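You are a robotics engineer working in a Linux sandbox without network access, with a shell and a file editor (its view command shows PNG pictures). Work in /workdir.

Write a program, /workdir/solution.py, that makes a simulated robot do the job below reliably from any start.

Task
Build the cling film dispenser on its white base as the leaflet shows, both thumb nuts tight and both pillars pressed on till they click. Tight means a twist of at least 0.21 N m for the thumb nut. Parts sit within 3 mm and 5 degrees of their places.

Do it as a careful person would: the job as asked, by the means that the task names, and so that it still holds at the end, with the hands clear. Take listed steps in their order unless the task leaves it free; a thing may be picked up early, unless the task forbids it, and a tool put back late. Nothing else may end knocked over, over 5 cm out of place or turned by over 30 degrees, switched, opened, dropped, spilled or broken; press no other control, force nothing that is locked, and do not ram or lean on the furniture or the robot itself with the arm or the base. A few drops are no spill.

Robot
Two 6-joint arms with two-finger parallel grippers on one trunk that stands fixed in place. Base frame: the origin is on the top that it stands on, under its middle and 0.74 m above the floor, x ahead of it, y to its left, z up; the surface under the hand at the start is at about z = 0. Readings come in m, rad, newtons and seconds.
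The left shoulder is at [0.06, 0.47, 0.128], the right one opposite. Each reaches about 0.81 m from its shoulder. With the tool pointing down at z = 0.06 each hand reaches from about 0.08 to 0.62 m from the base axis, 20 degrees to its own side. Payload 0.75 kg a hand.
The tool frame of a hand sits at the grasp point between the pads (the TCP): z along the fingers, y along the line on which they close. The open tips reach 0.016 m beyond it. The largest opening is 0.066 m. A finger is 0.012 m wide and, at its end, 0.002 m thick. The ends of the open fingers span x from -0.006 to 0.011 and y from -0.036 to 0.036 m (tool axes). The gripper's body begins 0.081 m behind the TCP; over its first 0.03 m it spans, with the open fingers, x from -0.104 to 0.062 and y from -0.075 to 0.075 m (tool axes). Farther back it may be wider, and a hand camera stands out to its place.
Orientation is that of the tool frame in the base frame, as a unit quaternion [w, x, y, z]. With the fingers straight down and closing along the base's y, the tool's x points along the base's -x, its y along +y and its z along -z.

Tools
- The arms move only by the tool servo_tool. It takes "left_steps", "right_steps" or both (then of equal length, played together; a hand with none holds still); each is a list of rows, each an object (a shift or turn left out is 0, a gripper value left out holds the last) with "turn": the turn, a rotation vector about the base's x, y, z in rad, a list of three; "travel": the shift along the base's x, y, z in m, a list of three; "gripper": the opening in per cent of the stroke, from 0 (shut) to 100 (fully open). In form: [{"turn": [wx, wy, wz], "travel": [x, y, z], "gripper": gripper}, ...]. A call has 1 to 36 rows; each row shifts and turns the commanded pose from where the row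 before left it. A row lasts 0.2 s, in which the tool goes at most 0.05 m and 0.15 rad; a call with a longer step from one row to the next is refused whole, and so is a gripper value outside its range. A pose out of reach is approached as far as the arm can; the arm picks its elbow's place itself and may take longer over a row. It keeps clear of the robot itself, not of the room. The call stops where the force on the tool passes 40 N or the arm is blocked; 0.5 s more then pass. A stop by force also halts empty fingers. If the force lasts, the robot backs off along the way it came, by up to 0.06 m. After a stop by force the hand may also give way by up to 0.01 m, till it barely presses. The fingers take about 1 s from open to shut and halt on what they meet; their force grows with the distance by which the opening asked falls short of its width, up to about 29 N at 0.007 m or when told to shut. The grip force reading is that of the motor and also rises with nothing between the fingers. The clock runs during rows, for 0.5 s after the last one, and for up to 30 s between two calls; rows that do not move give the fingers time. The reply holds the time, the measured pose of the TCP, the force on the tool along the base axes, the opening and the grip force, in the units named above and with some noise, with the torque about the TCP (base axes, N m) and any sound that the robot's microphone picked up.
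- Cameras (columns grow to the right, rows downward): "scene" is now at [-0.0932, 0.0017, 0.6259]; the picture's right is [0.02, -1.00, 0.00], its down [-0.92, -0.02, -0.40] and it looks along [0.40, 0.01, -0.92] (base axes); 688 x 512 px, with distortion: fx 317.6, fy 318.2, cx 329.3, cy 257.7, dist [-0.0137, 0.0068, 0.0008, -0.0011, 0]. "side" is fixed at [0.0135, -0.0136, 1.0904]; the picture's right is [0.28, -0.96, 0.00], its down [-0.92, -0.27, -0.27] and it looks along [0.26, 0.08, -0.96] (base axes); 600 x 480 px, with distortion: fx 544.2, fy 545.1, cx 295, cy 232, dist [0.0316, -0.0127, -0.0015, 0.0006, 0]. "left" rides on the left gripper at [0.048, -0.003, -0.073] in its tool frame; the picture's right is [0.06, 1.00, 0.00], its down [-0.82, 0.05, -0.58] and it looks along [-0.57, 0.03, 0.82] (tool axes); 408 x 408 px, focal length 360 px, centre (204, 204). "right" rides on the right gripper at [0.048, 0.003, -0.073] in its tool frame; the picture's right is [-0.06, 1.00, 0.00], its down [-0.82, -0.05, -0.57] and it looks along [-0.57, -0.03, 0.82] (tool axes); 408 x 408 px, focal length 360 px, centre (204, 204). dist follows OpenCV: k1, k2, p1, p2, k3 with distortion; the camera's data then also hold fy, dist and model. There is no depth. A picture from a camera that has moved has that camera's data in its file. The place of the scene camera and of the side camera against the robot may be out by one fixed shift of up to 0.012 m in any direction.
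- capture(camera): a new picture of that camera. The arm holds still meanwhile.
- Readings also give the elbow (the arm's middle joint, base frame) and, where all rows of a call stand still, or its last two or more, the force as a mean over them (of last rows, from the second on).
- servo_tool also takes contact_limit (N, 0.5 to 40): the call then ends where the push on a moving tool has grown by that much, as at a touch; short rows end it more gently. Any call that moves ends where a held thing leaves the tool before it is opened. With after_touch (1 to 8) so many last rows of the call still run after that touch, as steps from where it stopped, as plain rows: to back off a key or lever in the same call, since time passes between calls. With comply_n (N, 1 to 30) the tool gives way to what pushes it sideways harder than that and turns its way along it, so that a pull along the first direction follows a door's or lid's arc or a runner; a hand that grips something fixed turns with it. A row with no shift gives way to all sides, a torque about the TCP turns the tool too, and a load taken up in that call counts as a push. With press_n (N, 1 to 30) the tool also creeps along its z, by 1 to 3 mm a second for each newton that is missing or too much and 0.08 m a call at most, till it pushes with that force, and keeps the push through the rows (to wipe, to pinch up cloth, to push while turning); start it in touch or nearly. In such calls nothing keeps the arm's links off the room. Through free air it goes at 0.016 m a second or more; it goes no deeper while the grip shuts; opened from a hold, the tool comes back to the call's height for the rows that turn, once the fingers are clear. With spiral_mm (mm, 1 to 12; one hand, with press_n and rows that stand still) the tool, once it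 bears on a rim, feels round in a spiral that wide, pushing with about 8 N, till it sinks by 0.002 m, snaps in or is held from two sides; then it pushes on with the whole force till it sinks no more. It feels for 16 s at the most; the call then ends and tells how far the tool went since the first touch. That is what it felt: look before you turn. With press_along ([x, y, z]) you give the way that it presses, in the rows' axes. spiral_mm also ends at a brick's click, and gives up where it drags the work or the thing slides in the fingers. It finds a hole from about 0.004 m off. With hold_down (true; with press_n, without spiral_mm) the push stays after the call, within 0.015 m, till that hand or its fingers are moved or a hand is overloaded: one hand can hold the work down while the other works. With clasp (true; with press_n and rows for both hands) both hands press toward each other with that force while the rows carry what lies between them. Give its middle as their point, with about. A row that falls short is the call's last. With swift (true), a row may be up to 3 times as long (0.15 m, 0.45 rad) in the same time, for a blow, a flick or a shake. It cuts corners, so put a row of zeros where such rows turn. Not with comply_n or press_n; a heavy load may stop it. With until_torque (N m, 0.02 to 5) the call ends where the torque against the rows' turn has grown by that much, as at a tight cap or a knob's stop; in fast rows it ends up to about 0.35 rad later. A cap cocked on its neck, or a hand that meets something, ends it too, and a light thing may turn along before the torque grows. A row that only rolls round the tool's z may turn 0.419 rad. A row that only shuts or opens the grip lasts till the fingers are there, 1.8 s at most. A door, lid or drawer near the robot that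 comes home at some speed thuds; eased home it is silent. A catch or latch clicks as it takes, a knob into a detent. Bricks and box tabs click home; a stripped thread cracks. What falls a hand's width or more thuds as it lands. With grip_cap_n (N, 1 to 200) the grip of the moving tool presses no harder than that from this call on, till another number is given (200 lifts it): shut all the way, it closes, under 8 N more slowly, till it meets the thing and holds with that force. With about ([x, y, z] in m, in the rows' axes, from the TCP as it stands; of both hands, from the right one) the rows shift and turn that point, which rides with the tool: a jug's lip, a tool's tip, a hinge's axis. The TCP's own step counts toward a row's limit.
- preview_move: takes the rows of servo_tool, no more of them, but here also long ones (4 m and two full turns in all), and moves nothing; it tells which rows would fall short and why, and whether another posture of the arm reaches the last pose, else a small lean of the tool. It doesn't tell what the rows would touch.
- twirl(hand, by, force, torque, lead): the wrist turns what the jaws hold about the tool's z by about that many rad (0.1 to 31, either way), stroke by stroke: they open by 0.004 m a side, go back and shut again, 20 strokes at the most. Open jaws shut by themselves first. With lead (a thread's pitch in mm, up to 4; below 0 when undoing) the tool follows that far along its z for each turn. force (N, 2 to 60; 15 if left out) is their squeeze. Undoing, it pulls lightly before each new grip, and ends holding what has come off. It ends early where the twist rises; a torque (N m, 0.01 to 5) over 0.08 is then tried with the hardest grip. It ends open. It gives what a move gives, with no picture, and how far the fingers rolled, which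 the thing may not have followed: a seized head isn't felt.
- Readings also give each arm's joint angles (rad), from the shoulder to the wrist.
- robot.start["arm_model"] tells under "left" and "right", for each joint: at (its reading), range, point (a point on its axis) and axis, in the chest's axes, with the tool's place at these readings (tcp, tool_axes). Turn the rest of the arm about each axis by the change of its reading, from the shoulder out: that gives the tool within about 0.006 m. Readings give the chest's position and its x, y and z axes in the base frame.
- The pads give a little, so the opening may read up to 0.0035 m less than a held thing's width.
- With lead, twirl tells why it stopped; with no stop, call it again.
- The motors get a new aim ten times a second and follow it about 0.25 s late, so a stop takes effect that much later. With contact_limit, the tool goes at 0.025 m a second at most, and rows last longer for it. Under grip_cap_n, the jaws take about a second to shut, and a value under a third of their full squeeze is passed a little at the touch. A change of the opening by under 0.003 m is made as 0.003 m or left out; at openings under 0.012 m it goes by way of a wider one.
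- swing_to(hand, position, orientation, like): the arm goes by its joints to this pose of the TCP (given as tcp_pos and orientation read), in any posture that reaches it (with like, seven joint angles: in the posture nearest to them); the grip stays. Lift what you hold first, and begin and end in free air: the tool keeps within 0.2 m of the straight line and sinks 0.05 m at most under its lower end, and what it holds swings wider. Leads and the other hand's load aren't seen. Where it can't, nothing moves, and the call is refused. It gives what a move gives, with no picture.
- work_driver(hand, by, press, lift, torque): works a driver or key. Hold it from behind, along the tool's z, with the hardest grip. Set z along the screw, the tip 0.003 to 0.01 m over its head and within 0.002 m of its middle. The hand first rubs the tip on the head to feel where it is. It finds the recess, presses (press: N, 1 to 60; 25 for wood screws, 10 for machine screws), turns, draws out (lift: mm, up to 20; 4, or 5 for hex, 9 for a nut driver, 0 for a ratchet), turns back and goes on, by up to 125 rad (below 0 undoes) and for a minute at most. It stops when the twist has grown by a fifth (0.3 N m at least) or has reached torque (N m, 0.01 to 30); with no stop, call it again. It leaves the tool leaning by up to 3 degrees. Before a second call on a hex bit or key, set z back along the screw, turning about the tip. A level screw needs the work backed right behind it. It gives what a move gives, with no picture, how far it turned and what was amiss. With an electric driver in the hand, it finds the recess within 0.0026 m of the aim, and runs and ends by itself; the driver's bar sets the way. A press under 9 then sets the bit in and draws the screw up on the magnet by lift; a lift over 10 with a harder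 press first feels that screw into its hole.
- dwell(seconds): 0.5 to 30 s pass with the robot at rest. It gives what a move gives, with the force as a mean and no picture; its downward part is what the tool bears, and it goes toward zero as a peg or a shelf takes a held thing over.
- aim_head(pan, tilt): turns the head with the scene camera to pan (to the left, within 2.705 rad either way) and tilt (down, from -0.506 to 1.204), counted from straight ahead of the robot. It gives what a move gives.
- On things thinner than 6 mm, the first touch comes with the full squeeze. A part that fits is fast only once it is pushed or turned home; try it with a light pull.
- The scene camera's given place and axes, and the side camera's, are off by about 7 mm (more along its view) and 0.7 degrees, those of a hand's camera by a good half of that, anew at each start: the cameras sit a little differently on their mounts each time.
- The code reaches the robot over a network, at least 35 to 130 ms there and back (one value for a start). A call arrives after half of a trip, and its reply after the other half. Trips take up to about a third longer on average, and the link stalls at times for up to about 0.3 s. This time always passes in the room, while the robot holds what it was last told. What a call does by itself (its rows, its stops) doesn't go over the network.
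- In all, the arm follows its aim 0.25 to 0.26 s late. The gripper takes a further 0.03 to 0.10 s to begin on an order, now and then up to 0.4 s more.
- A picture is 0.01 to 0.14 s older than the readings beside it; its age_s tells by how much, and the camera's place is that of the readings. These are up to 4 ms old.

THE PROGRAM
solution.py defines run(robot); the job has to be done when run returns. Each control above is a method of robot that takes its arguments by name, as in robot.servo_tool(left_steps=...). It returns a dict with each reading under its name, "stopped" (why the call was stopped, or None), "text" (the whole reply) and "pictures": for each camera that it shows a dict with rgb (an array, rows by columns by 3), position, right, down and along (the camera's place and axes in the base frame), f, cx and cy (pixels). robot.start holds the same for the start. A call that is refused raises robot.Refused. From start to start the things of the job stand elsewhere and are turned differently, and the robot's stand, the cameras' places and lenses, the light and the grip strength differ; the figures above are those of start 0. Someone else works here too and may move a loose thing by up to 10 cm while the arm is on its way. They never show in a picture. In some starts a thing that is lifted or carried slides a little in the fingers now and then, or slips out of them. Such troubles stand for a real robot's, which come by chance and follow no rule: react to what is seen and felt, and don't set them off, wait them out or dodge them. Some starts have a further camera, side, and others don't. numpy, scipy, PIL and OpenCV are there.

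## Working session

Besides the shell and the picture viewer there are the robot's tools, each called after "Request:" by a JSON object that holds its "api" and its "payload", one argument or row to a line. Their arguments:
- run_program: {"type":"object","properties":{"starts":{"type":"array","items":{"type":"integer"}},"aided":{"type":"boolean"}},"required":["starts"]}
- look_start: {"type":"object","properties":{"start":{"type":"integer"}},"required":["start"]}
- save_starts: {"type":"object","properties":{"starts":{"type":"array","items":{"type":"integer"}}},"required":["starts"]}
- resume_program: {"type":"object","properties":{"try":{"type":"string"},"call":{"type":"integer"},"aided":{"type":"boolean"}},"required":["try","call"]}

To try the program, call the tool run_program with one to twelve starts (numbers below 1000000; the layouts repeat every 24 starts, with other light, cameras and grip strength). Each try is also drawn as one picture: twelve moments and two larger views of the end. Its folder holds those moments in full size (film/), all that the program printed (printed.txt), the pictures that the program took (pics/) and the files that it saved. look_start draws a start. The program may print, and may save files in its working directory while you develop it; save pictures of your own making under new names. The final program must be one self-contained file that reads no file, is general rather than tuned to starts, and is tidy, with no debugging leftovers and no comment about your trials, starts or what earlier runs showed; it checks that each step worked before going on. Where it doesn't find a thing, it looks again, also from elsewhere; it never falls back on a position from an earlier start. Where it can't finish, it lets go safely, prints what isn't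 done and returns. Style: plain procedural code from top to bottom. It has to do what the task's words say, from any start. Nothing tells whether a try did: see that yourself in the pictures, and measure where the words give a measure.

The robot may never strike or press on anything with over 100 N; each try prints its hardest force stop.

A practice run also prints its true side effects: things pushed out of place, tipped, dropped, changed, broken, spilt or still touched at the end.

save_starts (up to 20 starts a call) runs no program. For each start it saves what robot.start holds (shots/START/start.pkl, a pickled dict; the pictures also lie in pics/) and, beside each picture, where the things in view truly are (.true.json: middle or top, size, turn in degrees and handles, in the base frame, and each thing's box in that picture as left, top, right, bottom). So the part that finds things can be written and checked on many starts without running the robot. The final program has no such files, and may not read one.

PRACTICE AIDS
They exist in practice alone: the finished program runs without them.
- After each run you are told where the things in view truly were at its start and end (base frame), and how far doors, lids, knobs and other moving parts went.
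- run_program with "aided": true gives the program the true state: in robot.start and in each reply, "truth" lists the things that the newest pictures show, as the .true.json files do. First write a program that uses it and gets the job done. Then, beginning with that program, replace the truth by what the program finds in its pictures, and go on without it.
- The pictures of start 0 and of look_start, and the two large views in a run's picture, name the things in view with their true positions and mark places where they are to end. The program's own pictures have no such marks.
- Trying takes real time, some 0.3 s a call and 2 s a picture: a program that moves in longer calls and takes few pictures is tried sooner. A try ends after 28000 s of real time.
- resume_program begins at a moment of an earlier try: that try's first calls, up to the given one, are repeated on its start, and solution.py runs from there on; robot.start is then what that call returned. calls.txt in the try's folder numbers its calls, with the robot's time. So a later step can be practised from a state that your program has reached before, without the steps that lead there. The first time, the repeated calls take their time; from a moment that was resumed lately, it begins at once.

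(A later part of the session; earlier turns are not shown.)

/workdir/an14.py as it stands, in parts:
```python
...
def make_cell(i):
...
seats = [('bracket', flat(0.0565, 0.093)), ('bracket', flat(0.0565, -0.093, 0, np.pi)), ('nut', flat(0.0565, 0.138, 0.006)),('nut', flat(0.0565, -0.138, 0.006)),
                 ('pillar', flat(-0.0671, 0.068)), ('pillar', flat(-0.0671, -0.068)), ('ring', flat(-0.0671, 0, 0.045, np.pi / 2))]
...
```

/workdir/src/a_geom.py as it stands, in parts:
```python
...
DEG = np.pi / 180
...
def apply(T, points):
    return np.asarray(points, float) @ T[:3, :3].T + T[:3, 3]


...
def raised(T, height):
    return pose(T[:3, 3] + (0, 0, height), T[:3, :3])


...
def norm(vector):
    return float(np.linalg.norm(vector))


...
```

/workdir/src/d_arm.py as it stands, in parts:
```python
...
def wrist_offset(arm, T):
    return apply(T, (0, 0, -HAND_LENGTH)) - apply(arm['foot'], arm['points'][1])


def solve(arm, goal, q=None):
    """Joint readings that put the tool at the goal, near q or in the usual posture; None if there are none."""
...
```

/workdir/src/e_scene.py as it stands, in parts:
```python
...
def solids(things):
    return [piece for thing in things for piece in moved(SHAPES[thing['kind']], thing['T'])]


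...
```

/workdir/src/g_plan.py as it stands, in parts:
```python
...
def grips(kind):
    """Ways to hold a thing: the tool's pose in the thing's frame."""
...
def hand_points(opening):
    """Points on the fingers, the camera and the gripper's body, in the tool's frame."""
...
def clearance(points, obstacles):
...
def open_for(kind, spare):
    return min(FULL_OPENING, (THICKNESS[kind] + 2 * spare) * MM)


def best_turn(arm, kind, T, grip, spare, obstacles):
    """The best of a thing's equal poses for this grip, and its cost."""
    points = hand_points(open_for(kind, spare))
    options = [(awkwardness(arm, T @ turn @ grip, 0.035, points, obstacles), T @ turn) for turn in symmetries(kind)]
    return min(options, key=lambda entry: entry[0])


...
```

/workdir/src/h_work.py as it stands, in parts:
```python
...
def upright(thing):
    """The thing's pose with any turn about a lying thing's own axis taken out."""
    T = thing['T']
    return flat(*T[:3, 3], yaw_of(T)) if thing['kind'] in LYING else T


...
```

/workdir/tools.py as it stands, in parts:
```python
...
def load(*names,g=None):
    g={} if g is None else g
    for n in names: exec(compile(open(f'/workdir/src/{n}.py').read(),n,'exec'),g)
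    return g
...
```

```bash
cd /workdir && grep -v '^$' runs/011_start1/printed.txt | awk '/== nut/,/== pillar/' | cut -c1-170 | sed -n '1,22p;48,90p'
```

```text
== nut 107 17.012684637
survey [('nut', [113.0, -281.0], 0), ('nut', [180.0, -261.0], -2)]
carry right nut cost 5.0 lean 0.0 q [ 1.24 -0.24  2.6  -0.08  0.79 -0.11] [ 0.77  0.36  1.74 -0.08  1.05 -0.58]
  locate nut 0.95 [ 1.68 -0.79  1.89] [  0.17  -0.04 -28.46] sd [0.16 0.25 0.54]
  gripped nut w 27.5 [-0.47  0.35 -0.3 ]
  held nut 0.90 [-0.73 -0.15  1.49] [ 0.04 -2.58 -0.04] sd [ 0.18  0.18  0.25 10.6  10.58 20.01] w 27.5
  held nut 0.90 [ 0.19 -0.01 -0.71] [ 0.06 -0.71 -0.12] sd [ 0.17  0.18  0.33 11.45 10.13 22.79] w 27.5
  base right 0.92 [-0.31 -0.86  0.92] [ 0.15 -0.19 -0.03]
   lower 10.2 [-0.24 -0.12  9.13] [-0.08 -0.2   0.05]
   lower 1.2 [-0.15 -0.29  7.73] [ 0.12 -0.29 -0.04]
[(30, np.float64(-2.6)), (40, np.float64(-2.0)), (50, np.float64(2.9)), (60, np.float64(2.1)), (70, np.float64(7.4)), (80, np.float64(12.1)), (90, np.float64(12.1)), (100
  locate nut 0.11 [ 1.98 -3.06 -1.37] [  0.09   0.05 -20.73] sd [0.37 0.34 0.58]
  nut at [-0.15 -0.06 25.28]
0 True [-0.4  -0.23 -0.99] 0.006 [-0.07, -0.02, 0.0] [-0.2, -0.12, 0.0] 0.0282
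1 True [ 0.06  0.33 -0.55] 0.003 [-0.17, 0.38, -0.06] [-0.27, 0.04, 0.0] 0.0282
2 True [ 0.1   0.37 -0.76] -0.001 [0.01, -0.09, 0.05] [-0.27, 0.09, 0.03] 0.0282
3 True [-0.18 -0.27 -0.68] 0.005 [-0.02, -0.09, 0.03] [-0.15, -0.09, 0.05] 0.0275
  locate nut 0.10 [ 1.14 -2.96 -1.17] [0.1  0.02 3.72] sd [0.26 0.27 0.5 ]
  nut at [-0.15 -0.06 25.28]
4 True [-0.04  0.02 -0.61] 0.005 [-0.01, -0.14, -0.01] [-0.23, 0.07, 0.02] 0.0275
5 True [-0.    0.29 -1.96] 0.006 [-0.02, 0.12, -0.02] [-0.03, -0.15, 0.02] 0.0275
6 True [-0.3   0.28 -1.52] 0.005 [0.04, 0.0, -0.06] [0.0, -0.16, 0.07] 0.0275
  locate nut 0.04 [-1.39 -2.09 -0.32] [ 0.04 -0.04 10.83] sd [0.42 0.34 1.07]
  nut at [-0.15 -0.06 25.28]
24 True [ 0.23  0.58 -1.  ] 0.024 [0.04, -0.12, 0.04] [-0.32, -0.03, 0.04] 0.0282
25 True [ 0.63  1.25 -0.92] 0.022 [0.13, -0.24, 0.03] [-0.19, 0.13, 0.01] 0.0279
26 True [-0.2  -0.03 -0.79] 0.026 [0.05, -0.17, 0.03] [-0.27, -0.03, -0.01] 0.0275
27 True [-0.18  0.13 -0.99] 0.024 [-0.06, -0.04, 0.0] [-0.13, 0.0, 0.02] 0.0275
  locate nut 0.12 [ 3.07 -3.4  -0.75] [ 0.11 -0.02 -3.94] sd [0.58 0.48 1.13]
  nut at [-0.15 -0.06 25.28]
28 True [ 0.01  0.56 -0.59] 0.024 [0.23, -0.36, 0.0] [-0.21, 0.01, 0.02] 0.0279
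29 True [ 0.11  0.39 -0.51] 0.027 [0.14, -0.18, 0.01] [-0.2, -0.09, 0.02] 0.0282
30 True [ 0.32  0.65 -0.05] 0.029 [0.29, -0.25, 0.01] [-0.25, 0.03, 0.0] 0.0282
31 True [-0.07  0.25 -0.31] 0.029 [0.23, -0.33, 0.04] [-0.28, 0.03, -0.01] 0.0282
  locate nut 0.06 [ 1.65 -0.86 -0.55] [ 0.06  0.03 -7.7 ] sd [0.73 0.65 1.07]
  nut at [-0.15 -0.06 25.28]
32 True [0.41 0.68 0.25] 0.026 [0.31, -0.29, 0.01] [-0.31, -0.04, 0.02] 0.0282
33 True [-0.13 -0.29  0.02] 0.033 [0.09, -0.3, 0.06] [-0.31, 0.0, 0.0] 0.0282
   >> 277 servo_tool ['stopped in row 6 (right hand): the torque grew by the amount asked; the commanded pose is now the measured one']
STOPPED stopped in row 6 (right hand): the torque grew by the amount asked; the commanded pose is now the measured one
34 False [ 0.02 -0.36  0.09] 0.670 [0.18, -0.36, 0.06] [0.01, 0.06, -0.14] 0.0275
     0 -0.922 lag 0.0290 [0.19, 0.31, 0.12] 0.0275
     1 -0.882 lag 0.0600 [-0.12, 0.45, 0.39] 0.0275
     2 -0.842 lag 0.0660 [0.06, 0.27, 0.48] 0.0275
     3 -0.802 lag 0.0690 [0.09, 0.13, 0.49] 0.0275
     4 -0.762 lag 0.0720 [0.11, -0.02, 0.59] 0.0279
     5 -0.722 lag 0.0790 [-0.04, -0.22, 0.65] 0.0279
     6 -0.682 lag 0.0750 [0.01, -0.1, 0.6] 0.0282
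     7 -0.642 lag 0.0680 [0.04, 0.04, 0.51] 0.0282
     8 -0.602 lag 0.0560 [0.08, -0.14, 0.47] 0.0282
     9 -0.562 lag 0.0350 [0.0, -0.11, 0.33] 0.0275
     10 -0.522 lag 0.0380 [-0.04, -0.2, 0.35] 0.0275
     11 -0.482 lag 0.0470 [-0.03, -0.16, 0.39] 0.0275
     12 -0.442 lag 0.0610 [0.0, 0.04, 0.47] 0.0272
     13 -0.402 lag 0.0640 [0.06, 0.11, 0.54] 0.0272
     14 -0.362 lag 0.0620 [0.05, 0.15, 0.6] 0.0272
     15 -0.322 lag 0.0650 [0.01, 0.06, 0.56] 0.0272
     16 -0.282 lag 0.0220 [-0.06, -0.01, 0.25] 0.0262
     17 -1.352 lag 0.0615 [-0.28, 0.46, 0.31] 0.0275
     18 -1.312 lag 0.0825 [0.13, -0.14, 0.55] 0.0275
     19 -1.272 lag 0.0945 [0.09, -0.09, 0.63] 0.0279
     20 -1.232 lag 0.0795 [0.05, -0.13, 0.52] 0.0279
     21 -1.192 lag 0.0795 [0.03, -0.12, 0.59] 0.0282
     22 -1.152 lag 0.0745 [-0.05, -0.08, 0.53] 0.0282
     23 -1.112 lag 0.0695 [-0.06, -0.02, 0.47] 0.0282
```

```bash
cd /workdir && cat > /tmp/t.py <<'E'
import sys; sys.path.insert(0,'/workdir')
from an14 import *
cell=make_cell(18); B=cell['base']; arm=cell['arms']['left']
for kind,seat in seats[:9]:
    t=[t for t in cell['things'] if t['kind']==kind and not t.get('built')][0]; t['T']=B@seat; t['built']=True
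for kind,seat in (seats[9],seats[11]):
  for t in [t for t in cell['things'] if t['kind']==kind]:
    ob=solids([o for o in cell['things'] if o is not t])
    for g in grips(kind):
        a,T=best_turn(arm,kind,B@seat,g,3,ob); b,_=best_turn(arm,kind,upright(t),g,7,ob)
        print(kind,round(np.arcsin(g[0,2])/DEG),'%.1f %.1f'%(a,b),solve(arm,T@g),'%.3f'%norm(wrist_offset(arm,raised(T@g,.035))),'%.1f'%(1000*clearance(apply(T@g,hand_points(open_for(kind,3))),ob)))
E
python /tmp/t.py
```

```text
rod 0 inf 0.0 None 0.670 3.7
rod 10 inf 0.4 None 0.697 2.8
rod -10 inf 0.4 None 0.642 3.3
rod 20 inf 1.5 None 0.722 1.8
rod -20 inf 1.4 [0.91 1.06 0.35 0.21 1.46 2.48] 0.614 2.7
rod 28 12.1 2.9 [ 0.88  0.87  0.75  0.33  1.15 -0.77] 0.591 0.9
rod -28 11.7 2.7 [0.88 0.87 0.76 0.33 1.15 2.37] 0.591 2.3
rod 0 inf 0.1 None 0.670 3.7
rod 10 inf 0.5 None 0.697 2.8
rod -10 inf 0.4 None 0.642 3.3
rod 20 inf 1.7 None 0.722 1.8
rod -20 inf 1.4 [0.91 1.06 0.35 0.21 1.46 2.48] 0.614 2.7
rod 28 12.1 3.2 [ 0.88  0.87  0.75  0.33  1.15 -0.77] 0.591 0.9
rod -28 11.7 3.0 [0.88 0.87 0.76 0.33 1.15 2.37] 0.591 2.3
film 0 inf 0.2 None 0.654 15.1
film 10 10.2 0.6 [ 1.12  0.77  0.8  -0.24  1.26 -0.44] 0.590 1.6
film -10 inf 0.5 None 0.625 15.3
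film 20 4.8 1.7 [ 1.03  0.7   0.92  0.04  1.13 -0.57] 0.578 6.8
film -20 4.8 1.4 [1.03 0.7  0.93 0.04 1.13 2.57] 0.578 9.8
film 28 3.9 3.1 [ 0.96  0.69  0.98  0.31  1.09 -0.7 ] 0.572 12.8
film -28 4.0 2.7 [1.01 0.61 1.12 0.15 0.91 2.47] 0.554 10.7
```

```bash
cd /workdir && python - <<'E'
import pickle,numpy as np
for i in range(24):
    s=pickle.load(open(f'shots/{i}/start.pkl','rb'))
    print(i,s['left_tcp_pos'],s['right_tcp_pos'],s['head pan, tilt'],list(s['pictures']),s['left_width'])
print(s.keys())
E
cp -r src src_v1
```

```text
0 [0.3875, 0.4381, 0.2784] [0.289, 0.0018, 0.2189] [0.024, 1.161] ['scene', 'right', 'left', 'side'] 0.0661
1 [0.344, 0.0753, 0.2185] [0.3188, -0.1515, 0.2487] [-0.154, 0.953] ['scene', 'right', 'left', 'side'] 0.066
2 [0.4156, 0.3677, 0.2204] [0.3471, -0.0612, 0.2188] [0.009, 0.986] ['scene', 'right', 'left', 'side'] 0.066
3 [0.2909, 0.2006, 0.294] [0.3425, -0.083, 0.219] [-0.033, 1.031] ['scene', 'right', 'left', 'side'] 0.066
4 [0.2815, 0.2148, 0.3131] [0.3522, -0.0302, 0.2183] [0.052, 0.953] ['scene', 'right', 'left', 'side'] 0.0661
5 [0.3311, 0.2983, 0.3119] [0.3523, -0.0309, 0.2178] [0.007, 0.932] ['scene', 'right', 'left', 'side'] 0.066
6 [0.3417, 0.0853, 0.2188] [0.3054, -0.1779, 0.2879] [-0.199, 1.014] ['scene', 'right', 'left', 'side'] 0.066
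7 [0.3865, 0.3597, 0.2475] [0.2885, -0.0107, 0.2185] [0.087, 1.03] ['scene', 'right', 'left', 'side'] 0.066
8 [0.3382, 0.2446, 0.2208] [0.2833, -0.0529, 0.2565] [0.021, 1.023] ['scene', 'right', 'left', 'side'] 0.0661
9 [0.2693, 0.2305, 0.3077] [0.2878, -0.0202, 0.2192] [0.021, 0.93] ['scene', 'right', 'left', 'side'] 0.066
10 [0.3555, 0.4569, 0.2432] [0.3956, -0.4696, 0.2036] [0.061, 1.114] ['scene', 'right', 'left', 'side'] 0.066
11 [0.3591, 0.2126, 0.2202] [0.2807, -0.0655, 0.244] [-0.019, 0.997] ['scene', 'right', 'left', 'side'] 0.066
12 [0.3536, 0.2222, 0.2402] [0.3367, -0.1032, 0.2193] [-0.145, 0.911] ['scene', 'right', 'left', 'side'] 0.066
13 [0.3679, 0.2568, 0.2208] [0.3471, -0.0623, 0.2184] [0.077, 0.99] ['scene', 'right', 'left', 'side'] 0.066
14 [0.3469, 0.2327, 0.2472] [0.34, -0.0914, 0.2189] [-0.051, 1.096] ['scene', 'right', 'left', 'side'] 0.066
15 [0.3069, 0.3223, 0.2733] [0.3499, -0.047, 0.2186] [0.019, 0.991] ['scene', 'right', 'left', 'side'] 0.066
16 [0.3252, 0.1368, 0.2623] [0.3133, -0.1616, 0.25] [-0.199, 1.021] ['scene', 'right', 'left', 'side'] 0.066
17 [0.3383, 0.0978, 0.2192] [0.3159, -0.1566, 0.2204] [-0.147, 1.023] ['scene', 'right', 'left', 'side'] 0.066
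18 [0.3244, 0.1397, 0.2657] [0.3197, -0.1481, 0.2201] [-0.202, 0.997] ['scene', 'right', 'left', 'side'] 0.0661
19 [0.3985, 0.2852, 0.2412] [0.289, -0.0024, 0.2187] [-0.007, 1.028] ['scene', 'right', 'left', 'side'] 0.066
20 [0.2825, 0.2132, 0.3224] [0.3525, -0.0308, 0.2186] [0.026, 0.946] ['scene', 'right', 'left', 'side'] 0.0661
21 [0.3664, 0.3397, 0.2901] [0.2879, -0.0147, 0.2181] [-0.047, 0.983] ['scene', 'right', 'left', 'side'] 0.066
22 [0.3743, 0.4558, 0.2707] [0.3952, -0.469, 0.2034] [0.084, 0.906] ['scene', 'right', 'left', 'side'] 0.066
23 [0.3234, 0.2654, 0.2893] [0.3521, -0.0333, 0.2183] [0.016, 0.997] ['scene', 'right', 'left', 'side'] 0.0659
dict_keys(['stopped', 'text', 'time', 'left_tcp_pos', 'left_orientation', 'left_wrist_force', 'left_moment', 'left_width', 'left_gripper_force', 'left_joint angles', 'left_elbow', 'right_tcp_pos', 'right_orientation', 'right_wrist_force', 'right_moment', 'right_width', 'right_gripper_force', 'right_joint angles', 'right_elbow', 'chest position', 'chest axes', 'head pan, tilt', 'pictures', 'arm_model'])
```

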